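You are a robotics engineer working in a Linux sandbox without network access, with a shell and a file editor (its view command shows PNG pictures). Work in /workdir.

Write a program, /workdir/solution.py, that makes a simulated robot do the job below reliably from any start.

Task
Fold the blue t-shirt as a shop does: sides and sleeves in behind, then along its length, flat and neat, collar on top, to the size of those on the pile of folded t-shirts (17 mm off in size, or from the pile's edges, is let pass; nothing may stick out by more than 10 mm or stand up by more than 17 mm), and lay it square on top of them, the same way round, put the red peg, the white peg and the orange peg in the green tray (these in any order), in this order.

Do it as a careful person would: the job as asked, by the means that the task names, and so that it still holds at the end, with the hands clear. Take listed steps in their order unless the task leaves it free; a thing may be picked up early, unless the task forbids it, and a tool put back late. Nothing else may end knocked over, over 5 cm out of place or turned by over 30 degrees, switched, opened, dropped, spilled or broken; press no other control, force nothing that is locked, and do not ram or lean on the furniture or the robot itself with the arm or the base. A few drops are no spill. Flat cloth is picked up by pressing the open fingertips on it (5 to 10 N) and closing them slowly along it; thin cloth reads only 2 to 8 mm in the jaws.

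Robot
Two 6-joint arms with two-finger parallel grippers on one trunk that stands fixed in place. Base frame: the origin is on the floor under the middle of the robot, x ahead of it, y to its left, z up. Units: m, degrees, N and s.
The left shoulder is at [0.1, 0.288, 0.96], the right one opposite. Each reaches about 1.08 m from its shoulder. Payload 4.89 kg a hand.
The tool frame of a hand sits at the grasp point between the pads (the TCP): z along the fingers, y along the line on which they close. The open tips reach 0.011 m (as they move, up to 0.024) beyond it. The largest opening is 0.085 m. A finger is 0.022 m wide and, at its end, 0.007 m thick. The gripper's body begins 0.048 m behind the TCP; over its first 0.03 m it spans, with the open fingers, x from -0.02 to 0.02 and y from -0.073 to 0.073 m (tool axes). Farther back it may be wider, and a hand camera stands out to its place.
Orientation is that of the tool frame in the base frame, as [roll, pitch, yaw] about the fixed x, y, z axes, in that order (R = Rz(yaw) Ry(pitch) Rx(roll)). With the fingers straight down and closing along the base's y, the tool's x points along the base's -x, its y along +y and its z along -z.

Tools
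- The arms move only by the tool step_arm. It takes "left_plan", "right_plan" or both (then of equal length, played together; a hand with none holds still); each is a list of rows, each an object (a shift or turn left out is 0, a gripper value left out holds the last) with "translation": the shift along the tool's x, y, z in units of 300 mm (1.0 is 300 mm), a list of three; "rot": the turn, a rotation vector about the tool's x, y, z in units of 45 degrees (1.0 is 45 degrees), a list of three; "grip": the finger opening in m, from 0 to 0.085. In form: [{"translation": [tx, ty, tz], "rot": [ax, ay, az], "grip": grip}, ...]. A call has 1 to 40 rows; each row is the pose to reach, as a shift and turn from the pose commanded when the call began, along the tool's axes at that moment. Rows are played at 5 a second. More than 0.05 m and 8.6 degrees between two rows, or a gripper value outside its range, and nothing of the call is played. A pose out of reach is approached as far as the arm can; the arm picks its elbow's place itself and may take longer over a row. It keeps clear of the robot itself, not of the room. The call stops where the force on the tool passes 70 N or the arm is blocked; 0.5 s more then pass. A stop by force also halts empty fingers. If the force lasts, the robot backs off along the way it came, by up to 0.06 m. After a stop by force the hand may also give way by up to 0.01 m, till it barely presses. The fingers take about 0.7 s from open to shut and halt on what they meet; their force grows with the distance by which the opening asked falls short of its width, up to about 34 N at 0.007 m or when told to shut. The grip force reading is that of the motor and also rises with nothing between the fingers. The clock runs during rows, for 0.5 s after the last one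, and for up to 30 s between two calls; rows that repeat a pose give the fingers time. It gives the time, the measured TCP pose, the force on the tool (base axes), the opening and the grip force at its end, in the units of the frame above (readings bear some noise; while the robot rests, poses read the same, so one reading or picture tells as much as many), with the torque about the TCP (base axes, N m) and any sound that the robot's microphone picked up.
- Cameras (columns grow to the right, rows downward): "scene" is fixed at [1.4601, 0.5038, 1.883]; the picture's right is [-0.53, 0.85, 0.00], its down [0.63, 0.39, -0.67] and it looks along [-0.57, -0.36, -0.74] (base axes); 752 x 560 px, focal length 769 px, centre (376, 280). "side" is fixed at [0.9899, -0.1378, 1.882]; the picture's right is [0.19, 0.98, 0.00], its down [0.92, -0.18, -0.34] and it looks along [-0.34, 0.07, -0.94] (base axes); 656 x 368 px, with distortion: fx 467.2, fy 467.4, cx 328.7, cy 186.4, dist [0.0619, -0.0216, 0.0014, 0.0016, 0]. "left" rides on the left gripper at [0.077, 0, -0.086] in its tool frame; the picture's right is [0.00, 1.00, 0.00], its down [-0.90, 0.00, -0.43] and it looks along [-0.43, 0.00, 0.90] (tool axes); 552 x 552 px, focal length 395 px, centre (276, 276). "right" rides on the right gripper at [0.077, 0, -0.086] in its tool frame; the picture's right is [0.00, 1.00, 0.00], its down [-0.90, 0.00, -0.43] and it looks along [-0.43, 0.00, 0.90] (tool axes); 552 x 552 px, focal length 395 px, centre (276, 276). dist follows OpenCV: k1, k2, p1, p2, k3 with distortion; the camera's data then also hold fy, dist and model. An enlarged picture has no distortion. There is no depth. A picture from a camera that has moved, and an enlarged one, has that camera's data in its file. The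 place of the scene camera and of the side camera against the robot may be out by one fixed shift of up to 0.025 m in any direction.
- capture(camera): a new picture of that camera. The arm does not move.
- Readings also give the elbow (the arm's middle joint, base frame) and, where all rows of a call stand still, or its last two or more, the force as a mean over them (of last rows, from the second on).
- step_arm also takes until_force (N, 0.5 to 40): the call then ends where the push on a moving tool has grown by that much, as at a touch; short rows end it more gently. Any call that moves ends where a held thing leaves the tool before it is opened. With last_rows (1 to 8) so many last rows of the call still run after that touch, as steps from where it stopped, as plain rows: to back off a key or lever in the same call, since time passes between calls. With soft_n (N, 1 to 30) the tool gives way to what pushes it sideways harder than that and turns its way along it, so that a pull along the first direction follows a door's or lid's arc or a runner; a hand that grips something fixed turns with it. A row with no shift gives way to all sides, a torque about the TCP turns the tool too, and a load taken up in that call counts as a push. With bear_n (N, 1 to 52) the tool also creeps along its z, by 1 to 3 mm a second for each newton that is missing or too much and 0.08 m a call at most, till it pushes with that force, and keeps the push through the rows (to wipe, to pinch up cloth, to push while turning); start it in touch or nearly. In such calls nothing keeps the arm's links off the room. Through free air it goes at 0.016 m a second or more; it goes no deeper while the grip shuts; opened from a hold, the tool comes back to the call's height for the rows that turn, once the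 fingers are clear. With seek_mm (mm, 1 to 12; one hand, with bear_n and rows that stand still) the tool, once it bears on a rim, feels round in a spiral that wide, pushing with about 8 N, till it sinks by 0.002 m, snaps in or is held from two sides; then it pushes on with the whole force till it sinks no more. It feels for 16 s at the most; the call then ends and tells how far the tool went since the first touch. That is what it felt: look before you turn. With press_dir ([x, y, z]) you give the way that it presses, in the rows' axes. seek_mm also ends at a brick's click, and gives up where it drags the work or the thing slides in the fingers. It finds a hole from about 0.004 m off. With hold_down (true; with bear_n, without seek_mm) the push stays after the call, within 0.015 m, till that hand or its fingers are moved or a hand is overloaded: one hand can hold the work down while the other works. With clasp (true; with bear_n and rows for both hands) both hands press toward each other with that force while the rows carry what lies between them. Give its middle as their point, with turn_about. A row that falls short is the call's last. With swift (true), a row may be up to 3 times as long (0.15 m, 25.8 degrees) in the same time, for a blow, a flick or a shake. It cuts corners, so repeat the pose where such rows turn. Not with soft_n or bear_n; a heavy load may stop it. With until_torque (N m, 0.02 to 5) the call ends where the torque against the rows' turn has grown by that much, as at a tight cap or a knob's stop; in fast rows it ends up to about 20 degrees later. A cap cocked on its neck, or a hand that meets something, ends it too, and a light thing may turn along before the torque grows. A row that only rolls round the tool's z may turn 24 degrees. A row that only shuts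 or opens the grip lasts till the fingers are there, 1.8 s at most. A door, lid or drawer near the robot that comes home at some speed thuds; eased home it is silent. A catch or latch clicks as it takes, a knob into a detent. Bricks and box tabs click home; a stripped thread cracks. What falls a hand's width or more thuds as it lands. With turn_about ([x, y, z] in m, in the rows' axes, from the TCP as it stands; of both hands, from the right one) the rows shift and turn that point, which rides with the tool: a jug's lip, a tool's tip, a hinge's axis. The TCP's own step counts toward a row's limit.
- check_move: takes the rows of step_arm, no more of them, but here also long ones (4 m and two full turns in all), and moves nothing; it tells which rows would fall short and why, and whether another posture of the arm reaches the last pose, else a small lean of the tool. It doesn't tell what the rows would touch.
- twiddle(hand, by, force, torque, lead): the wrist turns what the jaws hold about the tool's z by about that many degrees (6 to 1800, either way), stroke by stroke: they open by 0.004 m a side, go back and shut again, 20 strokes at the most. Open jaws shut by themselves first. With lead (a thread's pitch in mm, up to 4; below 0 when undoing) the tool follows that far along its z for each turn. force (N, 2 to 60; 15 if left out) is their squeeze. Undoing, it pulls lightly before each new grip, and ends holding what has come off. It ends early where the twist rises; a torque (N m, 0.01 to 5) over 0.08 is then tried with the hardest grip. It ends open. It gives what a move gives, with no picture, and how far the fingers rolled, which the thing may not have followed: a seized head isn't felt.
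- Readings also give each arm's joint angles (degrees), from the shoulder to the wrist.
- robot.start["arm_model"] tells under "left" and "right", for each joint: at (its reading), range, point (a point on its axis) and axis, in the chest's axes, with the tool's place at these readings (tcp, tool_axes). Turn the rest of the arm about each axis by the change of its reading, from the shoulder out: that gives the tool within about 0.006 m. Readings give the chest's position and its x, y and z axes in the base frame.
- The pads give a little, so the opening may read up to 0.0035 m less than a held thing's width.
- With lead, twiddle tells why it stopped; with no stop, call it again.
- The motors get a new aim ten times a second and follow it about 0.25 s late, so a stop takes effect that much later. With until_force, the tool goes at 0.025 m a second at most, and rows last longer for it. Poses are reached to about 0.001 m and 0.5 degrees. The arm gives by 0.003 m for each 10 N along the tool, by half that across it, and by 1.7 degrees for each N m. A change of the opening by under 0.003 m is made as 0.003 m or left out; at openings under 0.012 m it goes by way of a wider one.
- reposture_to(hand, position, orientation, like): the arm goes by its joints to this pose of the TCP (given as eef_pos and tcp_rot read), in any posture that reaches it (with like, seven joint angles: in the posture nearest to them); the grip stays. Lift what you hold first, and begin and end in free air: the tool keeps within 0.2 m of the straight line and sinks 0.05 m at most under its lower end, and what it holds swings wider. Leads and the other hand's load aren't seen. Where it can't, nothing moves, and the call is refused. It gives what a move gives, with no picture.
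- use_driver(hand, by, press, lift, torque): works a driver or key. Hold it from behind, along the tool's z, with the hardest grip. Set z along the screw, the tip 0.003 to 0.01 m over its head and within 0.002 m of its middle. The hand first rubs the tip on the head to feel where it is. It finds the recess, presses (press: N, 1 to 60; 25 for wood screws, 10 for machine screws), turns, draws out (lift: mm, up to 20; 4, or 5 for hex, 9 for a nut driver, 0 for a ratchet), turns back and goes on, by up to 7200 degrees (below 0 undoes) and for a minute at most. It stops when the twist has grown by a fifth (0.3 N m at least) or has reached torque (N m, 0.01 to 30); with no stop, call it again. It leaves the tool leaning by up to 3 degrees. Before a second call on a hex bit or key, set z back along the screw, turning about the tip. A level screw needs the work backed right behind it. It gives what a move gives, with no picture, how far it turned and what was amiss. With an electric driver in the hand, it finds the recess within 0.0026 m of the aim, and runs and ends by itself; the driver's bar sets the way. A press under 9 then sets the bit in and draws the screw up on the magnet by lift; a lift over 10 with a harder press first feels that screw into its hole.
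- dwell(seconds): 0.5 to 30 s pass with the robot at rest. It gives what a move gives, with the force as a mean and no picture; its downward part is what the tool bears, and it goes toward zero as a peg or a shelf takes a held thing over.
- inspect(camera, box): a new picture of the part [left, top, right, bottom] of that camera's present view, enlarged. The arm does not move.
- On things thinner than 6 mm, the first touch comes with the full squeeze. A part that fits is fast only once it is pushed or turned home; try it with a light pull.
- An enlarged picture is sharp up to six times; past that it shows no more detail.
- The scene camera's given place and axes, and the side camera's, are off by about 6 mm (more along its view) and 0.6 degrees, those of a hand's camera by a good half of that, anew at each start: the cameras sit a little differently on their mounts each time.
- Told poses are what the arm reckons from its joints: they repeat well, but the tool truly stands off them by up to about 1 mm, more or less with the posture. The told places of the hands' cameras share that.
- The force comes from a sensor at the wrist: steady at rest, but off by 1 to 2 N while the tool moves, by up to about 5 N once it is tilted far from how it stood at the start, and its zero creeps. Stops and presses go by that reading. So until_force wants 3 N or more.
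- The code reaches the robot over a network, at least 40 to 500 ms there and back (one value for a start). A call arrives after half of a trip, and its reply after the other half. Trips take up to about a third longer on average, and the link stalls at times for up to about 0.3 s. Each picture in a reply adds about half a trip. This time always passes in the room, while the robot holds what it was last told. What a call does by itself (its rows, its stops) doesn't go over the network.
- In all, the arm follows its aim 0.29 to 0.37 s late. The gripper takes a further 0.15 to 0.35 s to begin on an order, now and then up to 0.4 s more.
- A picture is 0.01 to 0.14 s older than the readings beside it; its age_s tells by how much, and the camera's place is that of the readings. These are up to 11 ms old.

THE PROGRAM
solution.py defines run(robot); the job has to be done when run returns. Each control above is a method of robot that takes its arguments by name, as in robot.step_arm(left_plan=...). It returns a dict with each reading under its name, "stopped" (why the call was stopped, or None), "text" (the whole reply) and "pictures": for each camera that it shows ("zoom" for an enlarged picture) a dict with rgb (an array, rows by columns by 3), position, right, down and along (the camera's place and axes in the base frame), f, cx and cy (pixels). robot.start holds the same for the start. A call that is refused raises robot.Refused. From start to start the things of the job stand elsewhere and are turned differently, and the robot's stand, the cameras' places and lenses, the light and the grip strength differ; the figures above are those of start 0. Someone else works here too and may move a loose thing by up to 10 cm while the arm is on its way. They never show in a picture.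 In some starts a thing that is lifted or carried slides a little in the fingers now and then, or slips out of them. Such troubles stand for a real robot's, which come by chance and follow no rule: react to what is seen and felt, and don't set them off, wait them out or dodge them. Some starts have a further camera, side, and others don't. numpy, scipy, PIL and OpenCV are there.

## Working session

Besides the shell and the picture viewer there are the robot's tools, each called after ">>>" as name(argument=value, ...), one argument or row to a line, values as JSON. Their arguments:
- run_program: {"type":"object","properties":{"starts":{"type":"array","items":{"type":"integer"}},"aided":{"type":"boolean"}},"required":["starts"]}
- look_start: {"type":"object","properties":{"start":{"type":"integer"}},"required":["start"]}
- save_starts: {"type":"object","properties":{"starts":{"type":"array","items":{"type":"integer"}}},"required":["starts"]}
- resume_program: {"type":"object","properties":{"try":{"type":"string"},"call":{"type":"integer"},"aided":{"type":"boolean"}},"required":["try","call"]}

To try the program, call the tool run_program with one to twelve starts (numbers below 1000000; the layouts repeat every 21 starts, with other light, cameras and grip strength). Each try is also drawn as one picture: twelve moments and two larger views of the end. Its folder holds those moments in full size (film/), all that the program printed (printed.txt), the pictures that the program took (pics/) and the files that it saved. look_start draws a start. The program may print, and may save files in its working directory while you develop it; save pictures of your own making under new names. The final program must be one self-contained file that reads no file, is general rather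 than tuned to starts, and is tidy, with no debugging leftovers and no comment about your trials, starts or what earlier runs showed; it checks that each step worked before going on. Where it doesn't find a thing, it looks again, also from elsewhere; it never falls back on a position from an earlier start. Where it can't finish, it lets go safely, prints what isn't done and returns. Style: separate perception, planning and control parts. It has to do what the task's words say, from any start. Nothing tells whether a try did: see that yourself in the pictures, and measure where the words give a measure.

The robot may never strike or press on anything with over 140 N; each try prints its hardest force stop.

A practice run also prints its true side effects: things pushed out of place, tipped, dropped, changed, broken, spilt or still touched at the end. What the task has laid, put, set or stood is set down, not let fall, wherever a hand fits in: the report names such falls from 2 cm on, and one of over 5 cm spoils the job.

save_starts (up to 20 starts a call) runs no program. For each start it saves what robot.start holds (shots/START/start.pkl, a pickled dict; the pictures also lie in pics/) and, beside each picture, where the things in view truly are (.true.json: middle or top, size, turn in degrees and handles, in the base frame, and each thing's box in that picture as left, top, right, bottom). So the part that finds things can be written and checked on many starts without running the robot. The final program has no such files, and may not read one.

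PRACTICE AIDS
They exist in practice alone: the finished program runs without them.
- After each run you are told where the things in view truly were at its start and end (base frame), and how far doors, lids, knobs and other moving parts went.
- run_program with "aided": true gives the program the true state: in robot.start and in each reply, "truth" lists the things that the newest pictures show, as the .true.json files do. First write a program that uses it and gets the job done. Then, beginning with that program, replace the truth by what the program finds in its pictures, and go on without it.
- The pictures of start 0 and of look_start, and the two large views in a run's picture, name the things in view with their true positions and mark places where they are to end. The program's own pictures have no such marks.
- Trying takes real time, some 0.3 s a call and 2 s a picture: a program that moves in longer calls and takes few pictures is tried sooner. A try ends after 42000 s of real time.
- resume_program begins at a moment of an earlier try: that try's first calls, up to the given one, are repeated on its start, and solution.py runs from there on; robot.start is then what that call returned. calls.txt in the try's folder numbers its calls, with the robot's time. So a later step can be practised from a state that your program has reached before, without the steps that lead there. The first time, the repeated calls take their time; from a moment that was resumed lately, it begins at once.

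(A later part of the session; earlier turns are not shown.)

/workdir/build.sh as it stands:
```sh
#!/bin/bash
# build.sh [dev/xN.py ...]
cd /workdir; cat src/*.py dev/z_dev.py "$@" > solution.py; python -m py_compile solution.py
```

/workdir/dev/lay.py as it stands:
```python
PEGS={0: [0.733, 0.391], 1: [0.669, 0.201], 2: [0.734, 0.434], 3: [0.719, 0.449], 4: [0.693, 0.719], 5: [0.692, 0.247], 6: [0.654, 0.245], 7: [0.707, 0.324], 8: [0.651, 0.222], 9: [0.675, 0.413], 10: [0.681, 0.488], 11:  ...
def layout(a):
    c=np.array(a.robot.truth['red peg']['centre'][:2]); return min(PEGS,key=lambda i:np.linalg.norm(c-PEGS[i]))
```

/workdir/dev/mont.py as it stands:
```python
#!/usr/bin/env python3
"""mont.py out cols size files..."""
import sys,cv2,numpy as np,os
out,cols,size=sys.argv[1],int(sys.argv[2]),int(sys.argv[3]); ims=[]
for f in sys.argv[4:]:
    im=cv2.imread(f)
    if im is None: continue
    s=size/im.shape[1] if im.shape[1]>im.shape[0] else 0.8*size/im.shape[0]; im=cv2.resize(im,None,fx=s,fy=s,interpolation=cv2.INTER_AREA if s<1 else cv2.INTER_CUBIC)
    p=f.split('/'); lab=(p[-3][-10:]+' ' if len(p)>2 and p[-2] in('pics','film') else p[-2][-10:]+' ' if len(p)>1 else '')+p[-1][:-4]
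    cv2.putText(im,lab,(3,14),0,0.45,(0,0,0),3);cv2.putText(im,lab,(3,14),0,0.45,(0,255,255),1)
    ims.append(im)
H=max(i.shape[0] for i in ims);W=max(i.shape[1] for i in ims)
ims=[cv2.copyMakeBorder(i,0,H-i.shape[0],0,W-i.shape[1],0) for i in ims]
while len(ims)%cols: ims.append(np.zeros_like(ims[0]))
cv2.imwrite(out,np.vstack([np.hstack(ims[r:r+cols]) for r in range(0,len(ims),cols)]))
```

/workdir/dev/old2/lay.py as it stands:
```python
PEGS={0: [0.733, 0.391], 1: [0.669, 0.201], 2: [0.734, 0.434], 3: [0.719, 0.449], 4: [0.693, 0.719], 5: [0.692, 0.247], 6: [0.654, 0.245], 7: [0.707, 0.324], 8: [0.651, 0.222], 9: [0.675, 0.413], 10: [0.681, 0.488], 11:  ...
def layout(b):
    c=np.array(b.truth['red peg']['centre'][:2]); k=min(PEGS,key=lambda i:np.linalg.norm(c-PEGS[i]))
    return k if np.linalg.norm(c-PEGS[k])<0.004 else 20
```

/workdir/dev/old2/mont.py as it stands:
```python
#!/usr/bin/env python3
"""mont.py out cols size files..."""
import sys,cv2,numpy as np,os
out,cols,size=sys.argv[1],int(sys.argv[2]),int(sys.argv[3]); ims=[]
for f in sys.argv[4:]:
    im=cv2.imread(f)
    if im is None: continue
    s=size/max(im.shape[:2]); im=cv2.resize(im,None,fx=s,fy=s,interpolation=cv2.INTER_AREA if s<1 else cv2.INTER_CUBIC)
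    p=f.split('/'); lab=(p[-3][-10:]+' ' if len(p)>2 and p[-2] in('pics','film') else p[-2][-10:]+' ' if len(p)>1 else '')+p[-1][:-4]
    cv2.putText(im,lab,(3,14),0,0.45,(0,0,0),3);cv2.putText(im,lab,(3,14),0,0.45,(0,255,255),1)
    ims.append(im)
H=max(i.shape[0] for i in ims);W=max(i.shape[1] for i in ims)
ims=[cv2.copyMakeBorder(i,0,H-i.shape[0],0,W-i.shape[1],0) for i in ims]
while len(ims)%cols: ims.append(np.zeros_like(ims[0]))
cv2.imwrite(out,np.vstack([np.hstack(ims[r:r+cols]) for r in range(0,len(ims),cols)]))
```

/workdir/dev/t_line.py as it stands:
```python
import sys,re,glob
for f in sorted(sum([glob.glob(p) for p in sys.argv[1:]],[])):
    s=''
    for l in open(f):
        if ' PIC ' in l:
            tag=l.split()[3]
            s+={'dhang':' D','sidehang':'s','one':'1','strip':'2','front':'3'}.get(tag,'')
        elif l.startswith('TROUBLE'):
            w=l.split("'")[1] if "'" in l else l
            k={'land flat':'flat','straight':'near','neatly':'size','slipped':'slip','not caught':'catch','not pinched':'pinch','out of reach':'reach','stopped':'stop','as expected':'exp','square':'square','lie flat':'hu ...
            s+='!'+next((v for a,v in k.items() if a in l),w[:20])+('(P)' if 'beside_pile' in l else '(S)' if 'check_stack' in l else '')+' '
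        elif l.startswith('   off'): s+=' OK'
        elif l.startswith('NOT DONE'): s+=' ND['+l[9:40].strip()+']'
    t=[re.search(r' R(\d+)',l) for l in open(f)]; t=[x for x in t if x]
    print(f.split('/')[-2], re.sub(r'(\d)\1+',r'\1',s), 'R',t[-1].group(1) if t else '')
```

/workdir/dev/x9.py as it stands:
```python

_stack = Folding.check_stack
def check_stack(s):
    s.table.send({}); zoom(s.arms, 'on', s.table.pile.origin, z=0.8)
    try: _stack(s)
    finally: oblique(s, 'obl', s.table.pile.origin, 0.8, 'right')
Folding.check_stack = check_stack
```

```bash
cd /workdir; grep -B6 -A6 TROUBLE tmp/f2.txt | cut -c1-200; grep -c "pinch off" tmp/f1.txt tmp/f2.txt; grep -h "pinch off" tmp/f1.txt tmp/f2.txt | cut -c1-100 | sort | uniq -c | sort -rn | head -30
```

```text
   push (('right', 270, 0), array([ 0.924, -0.283]), np.float64(165.0)) [-0.006 -0.054] 13.0
   push False [-0.001  0.005] -2.0
  clock 519 calls 311 cpu 4
layout 11
  pile [ 0.97 -0.19] 208.0 basket [0.95  0.531] -8.0 tray 0.73 -0.24
   park [0.7   0.465]   at ['fold', 'make_packet', 'spread', 'lay_by_side', 'pinch_pose']
TROUBLE Trouble('a part of the t-shirt lies out of reach') ['spread', 'lay_by_side', 'pinch_pose']
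   pinch off right -25 [0.967 0.05 ] 0
   push (('right', 90, 0), array([ 0.973, -0.187]), np.float64(210.0)) [-0.21   0.171] 62.0
   push False [0.003 0.003] 2.0
  clock 432 calls 253 cpu 3
layout 12
  pile [ 0.888 -0.616] 181.0 basket [0.897 0.05 ] -2.0 tray 0.68 -0.74
tmp/f1.txt:8
tmp/f2.txt:21
      4    park [ 0.65 -0.42]   park [ 0.65 -0.47]   park [ 0.65 -0.52]   pinch off right 25 [0.916 0.074] 0
      3    pinch off right -20 [0.967 0.04 ] 0
      3    park [ 0.65 -0.42]   park [ 0.65 -0.47]   park [ 0.65 -0.52]   pinch off right 10 [0.916 0.034] 0
      3    park [ 0.65 -0.42]   park [ 0.65 -0.47]   park [ 0.65 -0.52]   pinch off left -10 [ 0.918 -0.038]
      1    pinch off right -25 [0.967 0.05 ] 0
      1    pinch off right -10 [0.917 0.1  ] 0
      1    pinch off left 20 [ 0.967 -0.04 ] 0
      1    park [0.7  0.42]   park [ 0.7  -0.38]   park [ 0.7   -0.655]   pinch off right 70 [0.966 0.074] 0
      1    park [0.7  0.42]   park [ 0.7  -0.38]   park [ 0.7   -0.655]   pinch off left -10 [0.968 0.052] 0
      1    park [0.7   0.505]   park [ 0.7   -0.555]   pinch off right 70 [0.966 0.074] 0
      1    park [0.7   0.505]   park [ 0.7   -0.555]   pinch off left -10 [0.968 0.052] 0
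      1    park [0.7   0.435]   park [0.7   0.485]   park [0.7   0.535]   pinch off right 70 [0.966 0.074] 0
      1    park [0.7   0.435]   park [0.7   0.485]   park [0.7   0.535]   pinch off left -10 [0.968 0.052] 0
      1    park [0.65 0.58]   park [ 0.65  -0.505]   pinch off right 25 [0.916 0.074] 0
      1    park [0.65 0.5 ]   park [0.65 0.55]   pinch off right 25 [0.916 0.074] 0
      1    park [0.65 0.42]   park [0.65 0.47]   park [ 0.65  -0.375]   pinch off right 25 [0.916 0.074] 0
      1    park [0.65 0.42]   park [0.65 0.46]   park [ 0.65  -0.375]   pinch off right 25 [0.916 0.074] 0
      1    park [0.65  0.495]   pinch off right 75 [0.916 0.189] 0
      1    park [ 0.7  -0.42]   park [ 0.7  -0.47]   park [ 0.7  -0.52]   pinch off right 70 [0.966 0.074] 0
      1    park [ 0.7  -0.42]   park [ 0.7  -0.47]   park [ 0.7  -0.52]   pinch off left -10 [0.968 0.052] 0
```

```bash
cd /workdir; ./build.sh dev/lay.py dev/res.py dev/x9.py; cp -r src dev/src30
```

```text
(no output)
```

>>> run_program(
  starts=[84,85,86,87,88,89,90,91,92,93,94,95],
  aided=false,
)

```text
start 84: the program ran to its end; ended at 1074 s after 514 calls; force stops 0; side effects: none; picture: runs/030_start84/film.png
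truly, at the start (base frame, m): blue t-shirt middle [0.955, 0.29, 0.775], its own corners (two of the hem, then the upper outer ends) [[1.0, 0.264, 0.747], [0.935, 0.277, 0.747], [0.867, 0.279, 0.747], [1.024, 0.32, 0.747]], the middle of its top edge [0.902, 0.311, 0.768], 20% lying open; red peg middle [0.733, 0.391, 0.748], turned -5.0 degrees; peg dish top [0.73, -0.54, 0.744], turned -90.0 degrees; white peg middle [0.71, 0.256, 0.748], turned -8.0 degrees; orange peg middle [0.808, 0.061, 0.748], turned 2.0 degrees
truly, at the end (base frame, m): blue t-shirt middle [1.018, -0.424, 0.793], its own corners (two of the hem, then the upper outer ends) [[1.089, -0.425, 0.791], [1.076, -0.468, 0.791], [1.08, -0.385, 0.798], [1.09, -0.417, 0.794]], the middle of its top edge [1.136, -0.454, 0.781], 30% lying open; red peg middle [0.726, -0.543, 0.752], turned -89.0 degrees; peg dish top [0.728, -0.54, 0.744], turned -90.0 degrees; white peg middle [0.698, -0.542, 0.752], turned -90.0 degrees; orange peg middle [0.753, -0.544, 0.752], turned -90.0 degrees; green tray middle [0.728, -0.54, 0.757], turned -90.0 degrees

start 85: the program ran to its end; ended at 596 s after 282 calls; force stops 0; side effects: none; picture: runs/030_start85/film.png
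truly, at the start (base frame, m): blue t-shirt middle [0.91, 0.085, 0.775], its own corners (two of the hem, then the upper outer ends) [[0.962, 0.08, 0.747], [0.897, 0.066, 0.747], [0.834, 0.04, 0.747], [0.961, 0.141, 0.747]], the middle of its top edge [0.853, 0.083, 0.768], 20% lying open; red peg middle [0.669, 0.201, 0.748], turned 158.0 degrees; peg dish top [0.68, -0.74, 0.744], turned -90.0 degrees; white peg middle [0.656, 0.079, 0.748], turned -20.0 degrees; orange peg middle [0.666, 0.008, 0.748], turned -10.0 degrees
truly, at the end (base frame, m): blue t-shirt middle [0.923, -0.62, 0.795], its own corners (two of the hem, then the upper outer ends) [[0.987, -0.58, 0.794], [0.993, -0.635, 0.79], [0.954, -0.555, 0.807], [0.965, -0.604, 0.786]], the middle of its top edge [1.038, -0.575, 0.783], 29% lying open; red peg middle [0.705, -0.747, 0.752], turned 90.0 degrees; peg dish top [0.68, -0.74, 0.744], turned -90.0 degrees; white peg middle [0.651, -0.747, 0.752], turned -90.0 degrees; orange peg middle [0.678, -0.746, 0.752], turned -90.0 degrees; green tray middle [0.68, -0.74, 0.757], turned -90.0 degrees

start 86: the program ran to its end; ended at 643 s after 336 calls; force stops 0; side effects: none; picture: runs/030_start86/film.png
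truly, at the start (base frame, m): blue t-shirt middle [0.957, 0.379, 0.775], its own corners (two of the hem, then the upper outer ends) [[0.998, 0.346, 0.747], [0.936, 0.37, 0.747], [0.87, 0.384, 0.747], [1.031, 0.396, 0.747]], the middle of its top edge [0.909, 0.409, 0.768], 20% lying open; red peg middle [0.734, 0.435, 0.748], turned -92.0 degrees; peg dish top [0.73, -0.44, 0.744], turned -90.0 degrees; white peg middle [0.712, 0.354, 0.748], turned -2.0 degrees; orange peg middle [0.691, 0.178, 0.748], turned -88.0 degrees
truly, at the end (base frame, m): blue t-shirt middle [0.959, -0.47, 0.793], its own corners (two of the hem, then the upper outer ends) [[1.03, -0.473, 0.79], [1.015, -0.53, 0.79], [1.021, -0.432, 0.803], [1.023, -0.453, 0.79]], the middle of its top edge [1.079, -0.494, 0.778], 30% lying open; red peg middle [0.762, -0.434, 0.752], turned 91.0 degrees; peg dish top [0.731, -0.439, 0.744], turned -89.0 degrees; white peg middle [0.707, -0.435, 0.752], turned -89.0 degrees; orange peg middle [0.735, -0.433, 0.752], turned -89.0 degrees; green tray middle [0.731, -0.439, 0.757], turned -89.0 degrees

start 87: the program ran to its end; ended at 961 s after 450 calls; force stops 0; side effects: none; picture: runs/030_start87/film.png
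truly, at the start (base frame, m): blue t-shirt middle [0.968, 0.371, 0.775], its own corners (two of the hem, then the upper outer ends) [[1.013, 0.345, 0.747], [0.949, 0.359, 0.747], [0.88, 0.361, 0.747], [1.037, 0.401, 0.747]], the middle of its top edge [0.915, 0.392, 0.768], 20% lying open; red peg middle [0.719, 0.449, 0.748], turned -3.0 degrees; peg dish top [0.73, -0.44, 0.744], turned -90.0 degrees; white peg middle [0.699, 0.401, 0.748], turned 3.0 degrees; orange peg middle [0.743, 0.192, 0.748], turned -125.0 degrees
truly, at the end (base frame, m): blue t-shirt middle [0.997, -0.404, 0.793], its own corners (two of the hem, then the upper outer ends) [[1.042, -0.335, 0.791], [1.087, -0.416, 0.788], [1.016, -0.349, 0.797], [1.039, -0.357, 0.791]], the middle of its top edge [1.09, -0.331, 0.783], 30% lying open; red peg middle [0.767, -0.435, 0.752], turned -88.0 degrees; peg dish top [0.734, -0.439, 0.744], turned -89.0 degrees; white peg middle [0.734, -0.399, 0.77], turned -90.0 degrees; orange peg middle [0.733, -0.444, 0.769], turned 90.0 degrees; green tray middle [0.734, -0.439, 0.757], turned -89.0 degrees

start 88: the program ran to its end; ended at 480 s after 249 calls; force stops 0; side effects: none; picture: runs/030_start88/film.png
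truly, at the start (base frame, m): blue t-shirt middle [0.905, 0.592, 0.775], its own corners (two of the hem, then the upper outer ends) [[0.952, 0.569, 0.747], [0.887, 0.578, 0.747], [0.818, 0.576, 0.747], [0.972, 0.626, 0.747]], the middle of its top edge [0.851, 0.61, 0.768], 21% lying open; red peg middle [0.693, 0.719, 0.748], turned 66.0 degrees; peg dish top [0.68, -0.19, 0.744], turned -90.0 degrees; white peg middle [0.664, 0.61, 0.748], turned 17.0 degrees; orange peg middle [0.707, 0.487, 0.748], turned -101.0 degrees
truly, at the end (base frame, m): blue t-shirt middle [0.953, -0.077, 0.795], its own corners (two of the hem, then the upper outer ends) [[1.025, -0.037, 0.803], [1.042, -0.073, 0.789], [0.973, -0.021, 0.801], [0.947, 0.012, 0.8]], the middle of its top edge [1.051, -0.025, 0.783], 27% lying open; red peg middle [0.69, -0.191, 0.752], turned -90.0 degrees; peg dish top [0.685, -0.19, 0.744], turned -91.0 degrees; white peg middle [0.662, -0.192, 0.752], turned -90.0 degrees; orange peg middle [0.717, -0.193, 0.752], turned 89.0 degrees

start 89: the program ran to its end; ended at 859 s after 461 calls; force stops 0; side effects: none; picture: runs/030_start89/film.png
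truly, at the start (base frame, m): blue t-shirt middle [0.872, 0.066, 0.775], its own corners (two of the hem, then the upper outer ends) [[0.92, 0.046, 0.747], [0.854, 0.052, 0.747], [0.786, 0.046, 0.747], [0.938, 0.103, 0.747]], the middle of its top edge [0.817, 0.082, 0.768], 20% lying open; red peg middle [0.692, 0.246, 0.748], turned 32.0 degrees; peg dish top [0.68, -0.69, 0.744], turned -90.0 degrees; white peg middle [0.658, 0.099, 0.748], turned -5.0 degrees; orange peg middle [0.691, 0.001, 0.748], turned -102.0 degrees
truly, at the end (base frame, m): blue t-shirt middle [0.928, -0.619, 0.793], its own corners (two of the hem, then the upper outer ends) [[1.003, -0.574, 0.788], [0.995, -0.668, 0.792], [0.984, -0.7, 0.79], [0.981, -0.599, 0.786]], the middle of its top edge [1.047, -0.641, 0.783], 29% lying open; red peg middle [0.715, -0.687, 0.752], turned -90.0 degrees; peg dish top [0.683, -0.69, 0.744], turned -90.0 degrees; white peg middle [0.66, -0.688, 0.752], turned -90.0 degrees; orange peg middle [0.692, -0.687, 0.752], turned 90.0 degrees; green tray middle [0.683, -0.69, 0.757], turned -90.0 degrees

start 90: the program ran to its end; ended at 2387 s after 2000 calls; force stops 0; side effects: child tee on the floor; picture: runs/030_start90/film.png
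truly, at the start (base frame, m): blue t-shirt middle [0.907, 0.119, 0.775], its own corners (two of the hem, then the upper outer ends) [[0.958, 0.11, 0.747], [0.893, 0.1, 0.747], [0.829, 0.079, 0.747], [0.962, 0.17, 0.747]], the middle of its top edge [0.85, 0.12, 0.768], 20% lying open; red peg middle [0.654, 0.245, 0.748], turned 92.0 degrees; peg dish top [0.68, -0.69, 0.744], turned -90.0 degrees; white peg middle [0.65, 0.168, 0.748], turned -3.0 degrees; orange peg middle [0.64, 0.069, 0.748], turned 117.0 degrees
truly, at the end (base frame, m): blue t-shirt middle [0.437, -0.553, 0.019], its own corners (two of the hem, then the upper outer ends) [[0.289, -0.569, 0.008], [0.436, -0.47, 0.047], [0.485, -0.396, 0.001], [0.383, -0.673, 0.001]], the middle of its top edge [0.511, -0.514, 0.004], 28% lying open; red peg middle [0.65, -0.534, 0.748], turned 1.0 degrees; peg dish top [0.68, -0.69, 0.744], turned -90.0 degrees; white peg middle [0.644, -0.484, 0.748], turned 15.0 degrees; orange peg middle [0.643, -0.446, 0.748], turned 30.0 degrees; green tray middle [0.68, -0.69, 0.757], turned -90.0 degrees
Not done: folding the t-shirt onto the pile; the t-shirt could not be folded.
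Not done: the pegs, which come after the t-shirt.

start 91: the program ran to its end; ended at 559 s after 303 calls; force stops 0; side effects: none; picture: runs/030_start91/film.png
truly, at the start (base frame, m): blue t-shirt middle [0.951, 0.151, 0.775], its own corners (two of the hem, then the upper outer ends) [[1.002, 0.141, 0.747], [0.937, 0.133, 0.747], [0.872, 0.114, 0.747], [1.008, 0.201, 0.747]], the middle of its top edge [0.894, 0.154, 0.768], 20% lying open; red peg middle [0.707, 0.324, 0.748], turned 123.0 degrees; peg dish top [0.73, -0.64, 0.744], turned -90.0 degrees; white peg middle [0.704, 0.193, 0.748], turned 11.0 degrees; orange peg middle [0.701, 0.1, 0.748], turned -42.0 degrees
truly, at the end (base frame, m): blue t-shirt middle [0.949, -0.597, 0.794], its own corners (two of the hem, then the upper outer ends) [[1.016, -0.566, 0.796], [1.018, -0.608, 0.79], [0.988, -0.54, 0.803], [1.004, -0.576, 0.79]], the middle of its top edge [1.067, -0.58, 0.783], 27% lying open; red peg middle [0.751, -0.639, 0.752], turned 90.0 degrees; peg dish top [0.727, -0.64, 0.744], turned -90.0 degrees; white peg middle [0.697, -0.645, 0.752], turned -90.0 degrees; orange peg middle [0.723, -0.644, 0.752], turned -92.0 degrees; green tray middle [0.727, -0.64, 0.757], turned -90.0 degrees

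start 92: the program ran to its end; ended at 625 s after 305 calls; force stops 0; side effects: none; picture: runs/030_start92/film.png
truly, at the start (base frame, m): blue t-shirt middle [0.904, 0.129, 0.775], its own corners (two of the hem, then the upper outer ends) [[0.95, 0.105, 0.747], [0.885, 0.116, 0.747], [0.817, 0.116, 0.747], [0.972, 0.161, 0.747]], the middle of its top edge [0.85, 0.149, 0.768], 20% lying open; red peg middle [0.651, 0.222, 0.748], turned -29.0 degrees; peg dish top [0.68, -0.69, 0.744], turned -90.0 degrees; white peg middle [0.669, 0.101, 0.748], turned -12.0 degrees; orange peg middle [0.748, -0.121, 0.748], turned -115.0 degrees; wicker basket middle [0.905, 0.124, 0.775], turned -5.0 degrees
truly, at the end (base frame, m): blue t-shirt middle [0.903, -0.698, 0.793], its own corners (two of the hem, then the upper outer ends) [[0.984, -0.703, 0.789], [0.942, -0.767, 0.79], [0.969, -0.687, 0.799], [0.954, -0.733, 0.787]], the middle of its top edge [1.021, -0.732, 0.782], 30% lying open; red peg middle [0.715, -0.692, 0.752], turned -90.0 degrees; peg dish top [0.684, -0.69, 0.744], turned -90.0 degrees; white peg middle [0.66, -0.69, 0.752], turned -90.0 degrees; orange peg middle [0.69, -0.69, 0.752], turned 89.0 degrees; green tray middle [0.684, -0.69, 0.757], turned -90.0 degrees

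start 93: the program ran to its end; ended at 1023 s after 459 calls; force stops 0; side effects: none; picture: runs/030_start93/film.png
truly, at the start (base frame, m): blue t-shirt middle [0.905, 0.298, 0.775], its own corners (two of the hem, then the upper outer ends) [[0.95, 0.272, 0.747], [0.885, 0.285, 0.747], [0.817, 0.288, 0.747], [0.974, 0.327, 0.747]], the middle of its top edge [0.852, 0.319, 0.768], 20% lying open; red peg middle [0.675, 0.413, 0.748], turned -71.0 degrees; peg dish top [0.68, -0.49, 0.744], turned -90.0 degrees; white peg middle [0.664, 0.321, 0.748], turned 6.0 degrees; orange peg middle [0.662, 0.113, 0.748], turned -89.0 degrees
truly, at the end (base frame, m): blue t-shirt middle [0.915, -0.425, 0.795], its own corners (two of the hem, then the upper outer ends) [[1.004, -0.421, 0.787], [0.978, -0.489, 0.796], [0.96, -0.459, 0.79], [0.957, -0.473, 0.798]], the middle of its top edge [1.018, -0.465, 0.784], 28% lying open; red peg middle [0.641, -0.492, 0.752], turned -91.0 degrees; peg dish top [0.677, -0.49, 0.744], turned -90.0 degrees; white peg middle [0.675, -0.492, 0.752], turned -90.0 degrees; orange peg middle [0.708, -0.49, 0.752], turned 88.0 degrees; green tray middle [0.677, -0.49, 0.757], turned -90.0 degrees

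start 94: the program ran to its end; ended at 647 s after 318 calls; force stops 0; side effects: none; picture: runs/030_start94/film.png
truly, at the start (base frame, m): blue t-shirt middle [0.903, 0.449, 0.775], its own corners (two of the hem, then the upper outer ends) [[0.952, 0.431, 0.747], [0.886, 0.434, 0.747], [0.818, 0.426, 0.747], [0.967, 0.489, 0.747]], the middle of its top edge [0.848, 0.462, 0.768], 20% lying open; red peg middle [0.681, 0.488, 0.748], turned 77.0 degrees; peg dish top [0.68, -0.39, 0.744], turned -90.0 degrees; white peg middle [0.679, 0.384, 0.748], turned -22.0 degrees; orange peg middle [0.715, 0.27, 0.748], turned -90.0 degrees; green tray middle [0.68, -0.39, 0.757], turned -90.0 degrees
truly, at the end (base frame, m): blue t-shirt middle [0.909, -0.277, 0.794], its own corners (two of the hem, then the upper outer ends) [[0.994, -0.261, 0.791], [0.977, -0.31, 0.795], [0.975, -0.246, 0.796], [0.951, -0.279, 0.787]], the middle of its top edge [1.024, -0.292, 0.783], 28% lying open; red peg middle [0.646, -0.383, 0.752], turned 90.0 degrees; peg dish top [0.677, -0.39, 0.744], turned -90.0 degrees; white peg middle [0.673, -0.387, 0.752], turned 90.0 degrees; orange peg middle [0.701, -0.384, 0.752], turned -90.0 degrees; green tray middle [0.677, -0.39, 0.757], turned -90.0 degrees

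start 95: the program ran to its end; ended at 1118 s after 574 calls; force stops 0; side effects: none; picture: runs/030_start95/film.png
truly, at the start (base frame, m): blue t-shirt middle [0.949, 0.537, 0.775], its own corners (two of the hem, then the upper outer ends) [[0.994, 0.51, 0.747], [0.93, 0.524, 0.747], [0.862, 0.528, 0.747], [1.019, 0.565, 0.747]], the middle of its top edge [0.897, 0.559, 0.768], 20% lying open; red peg middle [0.715, 0.6, 0.748], turned -18.0 degrees; peg dish top [0.73, -0.24, 0.744], turned -90.0 degrees; white peg middle [0.695, 0.542, 0.748], turned 0.0 degrees; orange peg middle [0.717, 0.467, 0.748], turned -79.0 degrees
truly, at the end (base frame, m): blue t-shirt middle [0.965, -0.183, 0.794], its own corners (two of the hem, then the upper outer ends) [[1.024, -0.118, 0.792], [1.037, -0.161, 0.79], [1.04, -0.231, 0.799], [1.019, -0.186, 0.803]], the middle of its top edge [1.066, -0.135, 0.783], 28% lying open; red peg middle [0.726, -0.237, 0.752], turned -87.0 degrees; peg dish top [0.726, -0.24, 0.744], turned -89.0 degrees; white peg middle [0.697, -0.235, 0.752], turned -90.0 degrees; orange peg middle [0.752, -0.244, 0.752], turned -89.0 degrees
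```

```bash
cd /workdir; python dev/t_line.py 'runs/030*/log.txt' | cut -c1-300; grep -h "   print" runs/030*/log.txt | awk '{printf "%.3f ",$2}'; echo; for s in 84 85 86 87 88 89 91 92 93 94 95; do grep -B4 "   off" runs/030_start$s/log.txt | grep -E "folded|off" | cut -c1-200; done; grep -n "found tray" runs/030_start87/log.txt | head -1
```

```text
030_start84  D D D Ds Dsss123!size  Dsss123 OK R 7024
030_start85  Dss123 OK R 3682
030_start86  D Dss123 OK R 3922
030_start87  Dsss123!size(P)  Dsss123 OK R 5605
030_start88  Dsss123 OK R 3434
030_start89  Ds Dsss12!size  Dss123 OK R 5382
030_start90  D D!slip !stop !the t-shirt was not  !the t-shirt was not  !the t-shirt was not  !the t-shirt was not  !the t-shirt was not  !the t-shirt was not  !the t-shirt was not  !the t-shirt was not  !the t-shirt was not  !the t-shirt was not  !the t-shirt was not  !the t-shirt was not  !the t-s
030_start91  Dss123 OK R 3591
030_start92  Dss123 OK R 3781
030_start93  Dss123!size  D Dss1!near ss123 OK R 5975
030_start94  D D Dss123 OK R 3982
030_start95  D Dsss1!near ss1!near  Dss123!size  D D D D Dsss123 OK R 8518
0.002 -0.001 0.013 0.016 0.007 0.016 -0.005 0.009 0.024 0.012 0.012 0.008 0.013 0.008 0.016 0.002 0.009 0.015 -0.001 
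   folded [ 0.76  -0.194] 266.1 [0.179 0.227] out 0.0085 sides [0.093 0.095 0.093 0.091 0.088 0.086 0.084] [-0.096 -0.093 -0.092 -0.088 -0.086 -0.085 -0.085]
   off [0.001 0.002] 0.13310497416188127 0.006422643717332602 0.0
   folded [ 0.703 -0.202] 265.8 [0.184 0.227] out 0.0068 sides [0.086 0.098 0.097 0.095 0.092 0.088 0.083] [-0.092 -0.092 -0.093 -0.092 -0.089 -0.087 -0.086]
   off [-0.005  0.005] 0.7500997712991193 0.009550050163684973 0.0
   folded [ 0.749 -0.193] 268.0 [0.186 0.227] out 0.0077 sides [0.091 0.099 0.096 0.094 0.093 0.091 0.088] [-0.093 -0.097 -0.096 -0.094 -0.091 -0.088 -0.09 ]
   off [ 0.001 -0.005] 1.3532317536470373 0.008276641345197774 0.0
   folded [ 0.762 -0.206] 269.2 [0.186 0.22 ] out 0.0066 sides [0.095 0.099 0.096 0.094 0.091 0.089 0.087] [-0.099 -0.097 -0.094 -0.092 -0.091 -0.09  -0.092]
   off [-0.002  0.006] 1.18546367377445 0.01198177937163869 0.0
   folded [0.691 0.018] 265.4 [0.18  0.219] out 0.0053 sides [0.094 0.093 0.091 0.09  0.089 0.086 0.084] [-0.095 -0.094 -0.093 -0.09  -0.088 -0.086 -0.087]
   off [0.002 0.006] -1.193952981565758 0.012313551408703424 0.0
   folded [ 0.74  -0.201] 271.3 [0.192 0.224] out 0.0103 sides [0.106 0.107 0.104 0.096 0.095 0.095 0.095] [-0.098 -0.1   -0.097 -0.095 -0.093 -0.091 -0.092]
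   off [0.006 0.006] 0.24265998659564048 0.009228432822891555 0.0
   folded [ 0.742 -0.195] 268.4 [0.178 0.228] out 0.0077 sides [0.088 0.092 0.09  0.091 0.089 0.087 0.085] [-0.095 -0.09  -0.087 -0.085 -0.086 -0.088 -0.091]
   off [-0.006  0.004] 1.4561478973474777 0.01440654601564087 0.0011219630729608354
   folded [ 0.72  -0.205] 266.4 [0.191 0.23 ] out 0.0044 sides [0.092 0.1   0.099 0.097 0.096 0.093 0.088] [-0.098 -0.098 -0.097 -0.095 -0.094 -0.094 -0.092]
   off [0.007 0.003] 0.6540700872491811 0.009203292293087098 0.0
   folded [ 0.707 -0.181] 262.2 [0.189 0.218] out 0.0051 sides [0.098 0.098 0.096 0.094 0.092 0.092 0.093] [-0.099 -0.098 -0.096 -0.094 -0.094 -0.094 -0.091]
   off [-0.005 -0.005] -0.8161215118122982 0.011625393621647634 0.0
   folded [ 0.702 -0.162] 267.9 [0.192 0.225] out 0.0089 sides [0.104 0.099 0.096 0.096 0.094 0.094 0.094] [-0.1   -0.102 -0.1   -0.096 -0.093 -0.093 -0.092]
   off [-0.003  0.003] 1.717976111763221 0.008348180125162225 0.0017516521530217127
   folded [ 0.765 -0.027] 267.2 [0.18 0.22] out 0.0096 sides [0.094 0.095 0.093 0.09  0.087 0.085 0.087] [-0.1   -0.097 -0.093 -0.09  -0.09  -0.089 -0.09 ]
   off [-0.004  0.007] 0.04182117785052242 0.011008715229425536 0.0
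434:   found tray [ 0.732 -0.44 ] -90.0
```

```bash
cd /workdir; n=$(grep -n "found tray" runs/030_start87/log.txt | head -1 | cut -d: -f1); tail -n +$n runs/030_start87/log.txt | grep -v "PIC\|found tray" | sed -e 's/stopped in row/STOP/; s/: the force on the tool changed.*//; s/; the commanded.*//' | cut -c1-150 | tail -95
```

```text
#353 t774+2.4 4r R5363 | l [0.778 0.449 0.912] [  0 -13   0] F[-0.6 -0.4 -0.1] w0.0851  
   found red peg [0.725 0.451] -2.5
#355 t777+2.7 2r R5366 | l [0.725 0.451 0.79 ] [-2  0  0] F[-0.5  0.2 -0.1] w0.04  
#356 t780+2.8 3r R5369 | l [0.726 0.451 0.745] [-2  0  0] F[-0.3  0.6  0. ] w0.04  
#357 t782+2.4 1r R5373 | l [0.726 0.451 0.745] [-2  0  0] F[-0.5  0.3  0.1] w0.0152  
#358 t786+3.4 11r R5379 | l [ 0.713 -0.001  0.759] [0 0 0] F[-0.5  0.6 -0.3] w0.0152  
#359 t788+1.8 1r R5382 | l [ 0.713 -0.     0.745] [0 0 0] F[-0.4 -0.2  0.7] w0.0152 STOP 1 (left hand)
#360 t789+1.6 1r R5384 | l [ 0.713 -0.     0.745] [0 0 0] F[-0.5  0.1  0.6] w0.0255  
#361 t791+1.6 3r R5385 | l [ 0.713 -0.     0.795] [0 0 0] F[-0.2 -0.3 -1.1] w0.0255  
#362 t794+3.0 9r R5388 | r [ 0.784 -0.44   0.93 ] [  0 -12   0] F[-1.6 -0.5 -1.6] w0.0849  
#364 t796+2.5 5r R5391 | r [0.763 0.    0.909] [  0 -12   0] F[-0.1 -0.6 -0.3] w0.0849  
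   found red peg [0.71  0.001] 0.0
#366 t799+2.8 2r R5395 | r [ 0.711 -0.001  0.79 ] [0 0 0] F[ 0.8 -0.9 -0.4] w0.04  
#367 t802+2.9 3r R5398 | r [ 0.711 -0.001  0.745] [0 0 0] F[-0.5 -1.4 -0.8] w0.04  
#368 t804+2.0 1r R5400 | r [ 0.711 -0.001  0.745] [0 0 0] F[-0.6 -1.2 -0.5] w0.0147  
#369 t807+3.4 12r R5408 | r [ 0.759 -0.442  0.792] [-90   0   0] F[-0.4 -0.3 -0.4] w0.0147  
#370 t810+3.0 3r R5413 | r [ 0.758 -0.441  0.749] [-90   0   0] F[ 0.1 -0.4  0.6] w0.0147 STOP 3 (right hand)
#371 t812+1.6 1r R5416 | r [ 0.758 -0.441  0.749] [-90   0   0] F[-0.2 -0.7  0.2] w0.0253  
#372 t814+1.6 3r R5418 | r [ 0.759 -0.441  0.799] [-90   0   0] F[-0.1 -1.  -0.7] w0.0255  
#373 t816+2.2 6r R5420 | r [ 0.786 -0.441  0.931] [  0 -12   0] F[-1.6 -0.8 -0.7] w0.0849  
#375 t818+1.7 1r R5423 | r [ 0.811 -0.442  0.912] [  0 -12   0] F[-1.   0.  -0.9] w0.0849  
   found red peg [ 0.765 -0.436] -88.8
#377 t821+3.5 5r R5426  
#378 t823+1.8 4r R5428 | r [ 0.791 -0.439  0.93 ] [  0 -12   0] F[ 0.4  0.6 -0.7] w0.0849  
#380 t825+2.4 4r R5431 | l [0.755 0.502 0.911] [  0 -12   0] F[-1.2 -0.2 -0.4] w0.0851  
   found white peg [0.703 0.503] 0.0
#382 t829+3.6 2r R5435 | l [0.702 0.503 0.789] [0 0 0] F[-0.5  0.   0. ] w0.0405  
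#383 t832+2.8 3r R5438 | l [0.703 0.503 0.744] [0 0 0] F[-0.5  0.2  0.2] w0.0405  
#384 t834+2.4 1r R5442 | l [0.703 0.503 0.744] [0 0 0] F[-0.7  0.4 -0.2] w0.0147  
#385 t838+4.4 12r R5449 | l [0.712 0.    0.758] [0 0 0] F[-0.7  0.1 -0.7] w0.0147  
#386 t841+2.5 1r R5452 | l [ 0.711 -0.     0.744] [0 0 0] F[-0.3 -0.2  2.2] w0.0147  
#387 t842+1.6 1r R5454 | l [ 0.711 -0.     0.744] [0 0 0] F[-1.  -1.2  2.1] w0.0253  
#388 t844+1.7 3r R5455 | l [ 0.711 -0.001  0.793] [0 0 0] F[-0.3  0.1 -1.5] w0.0255  
#389 t847+2.9 9r R5458 | r [ 0.79 -0.44  0.93] [  0 -12   0] F[-1.1 -1.1 -1. ] w0.0849  
#391 t850+2.8 5r R5462 | r [0.766 0.    0.912] [  0 -12   0] F[-0.4 -1.6 -0.8] w0.0849  
   found white peg [0.708 0.   ] 0.0
#393 t853+2.8 2r R5465 | r [ 0.709 -0.001  0.79 ] [0 0 0] F[ 0.1 -0.3 -0.5] w0.0407  
#394 t856+2.8 3r R5468 | r [ 0.71  -0.     0.745] [0 0 0] F[ 0.3 -0.8 -1.3] w0.0407  
#395 t858+2.0 1r R5470 | r [ 0.71  -0.     0.745] [0 0 0] F[ 0.2 -0.6 -1.2] w0.0147  
#396 t861+3.4 12r R5476 | r [ 0.711 -0.441  0.793] [-90   0   0] F[-0.1 -0.7 -0.3] w0.0147  
#397 t864+3.1 3r R5480 | r [ 0.712 -0.441  0.749] [-90   0   0] F[-0.2 -1.3  1. ] w0.0147 STOP 3 (right hand)
#398 t866+1.6 1r R5482 | r [ 0.712 -0.441  0.749] [-90   0   0] F[ 0.1 -1.2  0.4] w0.0255  
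#399 t867+1.6 3r R5484 | r [ 0.711 -0.441  0.799] [-90   0   0] F[-0.4 -1.3 -1.8] w0.0255  
#400 t869+2.2 6r R5485 | r [ 0.789 -0.44   0.931] [  0 -12   0] F[-0.4 -1.5 -0.1] w0.0849  
#402 t871+1.7 1r R5488 | r [ 0.766 -0.44   0.912] [  0 -12   0] F[-0.1 -1.  -0.3] w0.0849  
   found white peg [ 0.714 -0.436] -90.0
#404 t874+3.3 4r R5491  
#405 t877+2.8 4r R5494 | r [ 0.79  -0.439  0.931] [  0 -12   0] F[-0.8 -1.  -1.3] w0.0849  
#407 t880+3.0 4r R5498 | l [0.756 0.553 0.912] [  0 -12   0] F[-0.6 -0.6 -0.6] w0.0851  
   found orange peg [0.703 0.555] 0.0
#409 t883+2.8 2r R5500 | l [0.702 0.555 0.791] [0 0 0] F[-0.6  0.2 -0.1] w0.04  
#410 t886+2.7 3r R5503 | l [0.701 0.555 0.746] [0 0 0] F[-0.2  0.2  0.3] w0.04  
#411 t887+1.6 1r R5505 | l [0.701 0.555 0.746] [0 0 0] F[-0.3 -0.1  0.1] w0.0147  
#412 t892+4.6 13r R5511 | l [0.712 0.001 0.757] [0 0 0] F[-0.5  0.1 -0.3] w0.0147  
#413 t894+1.8 1r R5514 | l [0.711 0.001 0.745] [0 0 0] F[0.  0.3 0.7] w0.0147 STOP 1 (left hand)
#414 t896+2.4 1r R5516 | l [0.711 0.001 0.745] [0 0 0] F[-0.4  0.3  0.1] w0.0253  
#415 t898+1.7 3r R5518 | l [0.711 0.    0.795] [0 0 0] F[-0.3  0.1 -1.2] w0.0253  
#416 t900+2.7 8r R5522 | r [ 0.789 -0.438  0.929] [  0 -12  -1] F[-1.1 -2.  -0.3] w0.0849  
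#418 t904+3.5 5r R5526 | r [0.762 0.001 0.908] [  0 -12  -1] F[ 0.3 -1.  -0.6] w0.0849  
   found orange peg [0.709 0.002] 0.0
#420 t908+3.8 2r R5531 | r [0.71  0.002 0.791] [0 0 0] F[ 1.2 -0.8 -0.1] w0.0405  
#421 t911+2.8 3r R5533 | r [0.71  0.002 0.746] [0 0 0] F[ 0.9 -0.5  0.3] w0.0405  
#422 t912+1.8 1r R5535 | r [0.71  0.002 0.746] [0 0 0] F[ 1.2 -0.6 -0.3] w0.0152  
#423 t916+3.5 12r R5541 | r [ 0.736 -0.44   0.792] [-90   0   0] F[ 0.2 -0.5 -1.1] w0.0152  
#424 t919+2.7 3r R5546 | r [ 0.738 -0.44   0.758] [-90   0   0] F[ 0.5 -1.3  1.1] w0.0152 STOP 3 (right hand)
#425 t920+1.6 1r R5548 | r [ 0.737 -0.44   0.758] [-90   0   0] F[ 0.2 -1.3 -0.6] w0.0253  
#426 t922+1.6 3r R5550 | r [ 0.737 -0.44   0.808] [-90   0   0] F[ 0.7 -0.8 -1. ] w0.0253  
#427 t924+2.2 6r R5552 | r [ 0.789 -0.441  0.931] [  0 -12   0] F[-0.2 -1.2 -1.1] w0.0851  
#429 t926+1.7 1r R5555 | r [ 0.791 -0.439  0.912] [  0 -12   0] F[ 0.  -1.  -0.9] w0.0851  
   found orange peg [ 0.742 -0.49 ] -90.0
   slide peg orange -0.03
#431 t928+2.7 2r R5558 | r [ 0.738 -0.49   0.798] [0 0 0] F[ 1.6 -1.4  0.1] w0.0405  
#432 t930+1.4 4r R5560 | r [ 0.738 -0.49   0.796] [0 0 0] F[ 0.8 -0.2 -1. ] w0.04 STOP 1 (right hand)
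#433 t933+3.2 11r R5566 | r [ 0.709 -0.491  0.793] [0 0 0] F[ 2.1 -0.4  3.9] w0.0405  
#434 t935+1.7 3r R5568 | r [ 0.708 -0.491  0.841] [0 0 0] F[ 0.6  0.1 -0.1] w0.0405  
#435 t937+2.1 2r R5570 | r [ 0.79  -0.44   0.931] [  0 -12   0] F[-0.5 -1.4 -0.3] w0.0851  
#437 t939+1.9 1r R5573 | r [ 0.765 -0.49   0.912] [  0 -12   0] F[-0.7 -1.2 -1.4] w0.0851  
   found orange peg [ 0.714 -0.48 ] -90.0
#439 t942+2.8 6r R5576 | r [ 0.714 -0.48   0.791] [-90   0   0] F[ 0.4 -1.8  0.3] w0.04  
#440 t944+2.8 3r R5579 | r [ 0.714 -0.481  0.746] [-90   0   0] F[-0.4 -0.7  2.9] w0.04  
#441 t947+2.4 1r R5585 | r [ 0.714 -0.48   0.748] [-90   0   0] F[-0.9 -0.5  7. ] w0.0152  
#442 t948+1.6 3r R5589 | r [ 0.734 -0.439  0.793] [-90   0   0] F[ 0.  -0.6 -0.6] w0.0152  
#443 t951+3.1 3r R5594 | r [ 0.734 -0.439  0.749] [-90   0   0] F[ 0.2 -0.5  0.8] w0.0147 STOP 3 (right hand)
#444 t953+1.6 1r R5596 | r [ 0.734 -0.439  0.749] [-90   0   0] F[ 0.4 -0.9  0.4] w0.0253  
#445 t955+1.7 3r R5598 | r [ 0.734 -0.439  0.8  ] [-90   0   0] F[ 0.8 -0.4 -0.4] w0.0253  
#446 t957+2.2 6r R5600 | r [ 0.789 -0.438  0.931] [  0 -12   0] F[-0.1 -1.1 -0.6] w0.0851  
#448 t959+1.7 1r R5602 | r [ 0.788 -0.439  0.912] [  0 -12   0] F[-0.4 -1.3 -0.5] w0.0851  
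   found orange peg [ 0.736 -0.441] -90.0
#450 t961+2.6 4r R5605  
```

```bash
cd /workdir; python dev/mont.py tmp/a.png 4 400 runs/030_start87/v{417,430,438,449}*.png runs/030_start{84,88,93,95}/$(echo)v*_the_tray.png 2>/dev/null; f=""; for s in 84 88 93 95; do f="$f $(ls runs/030_start$s/v*peg.png | tail -1)"; done; python dev/mont.py tmp/a.png 4 450 runs/030_start87/v{417,430,438,449}*.png $f
```

```text
(no output)
```

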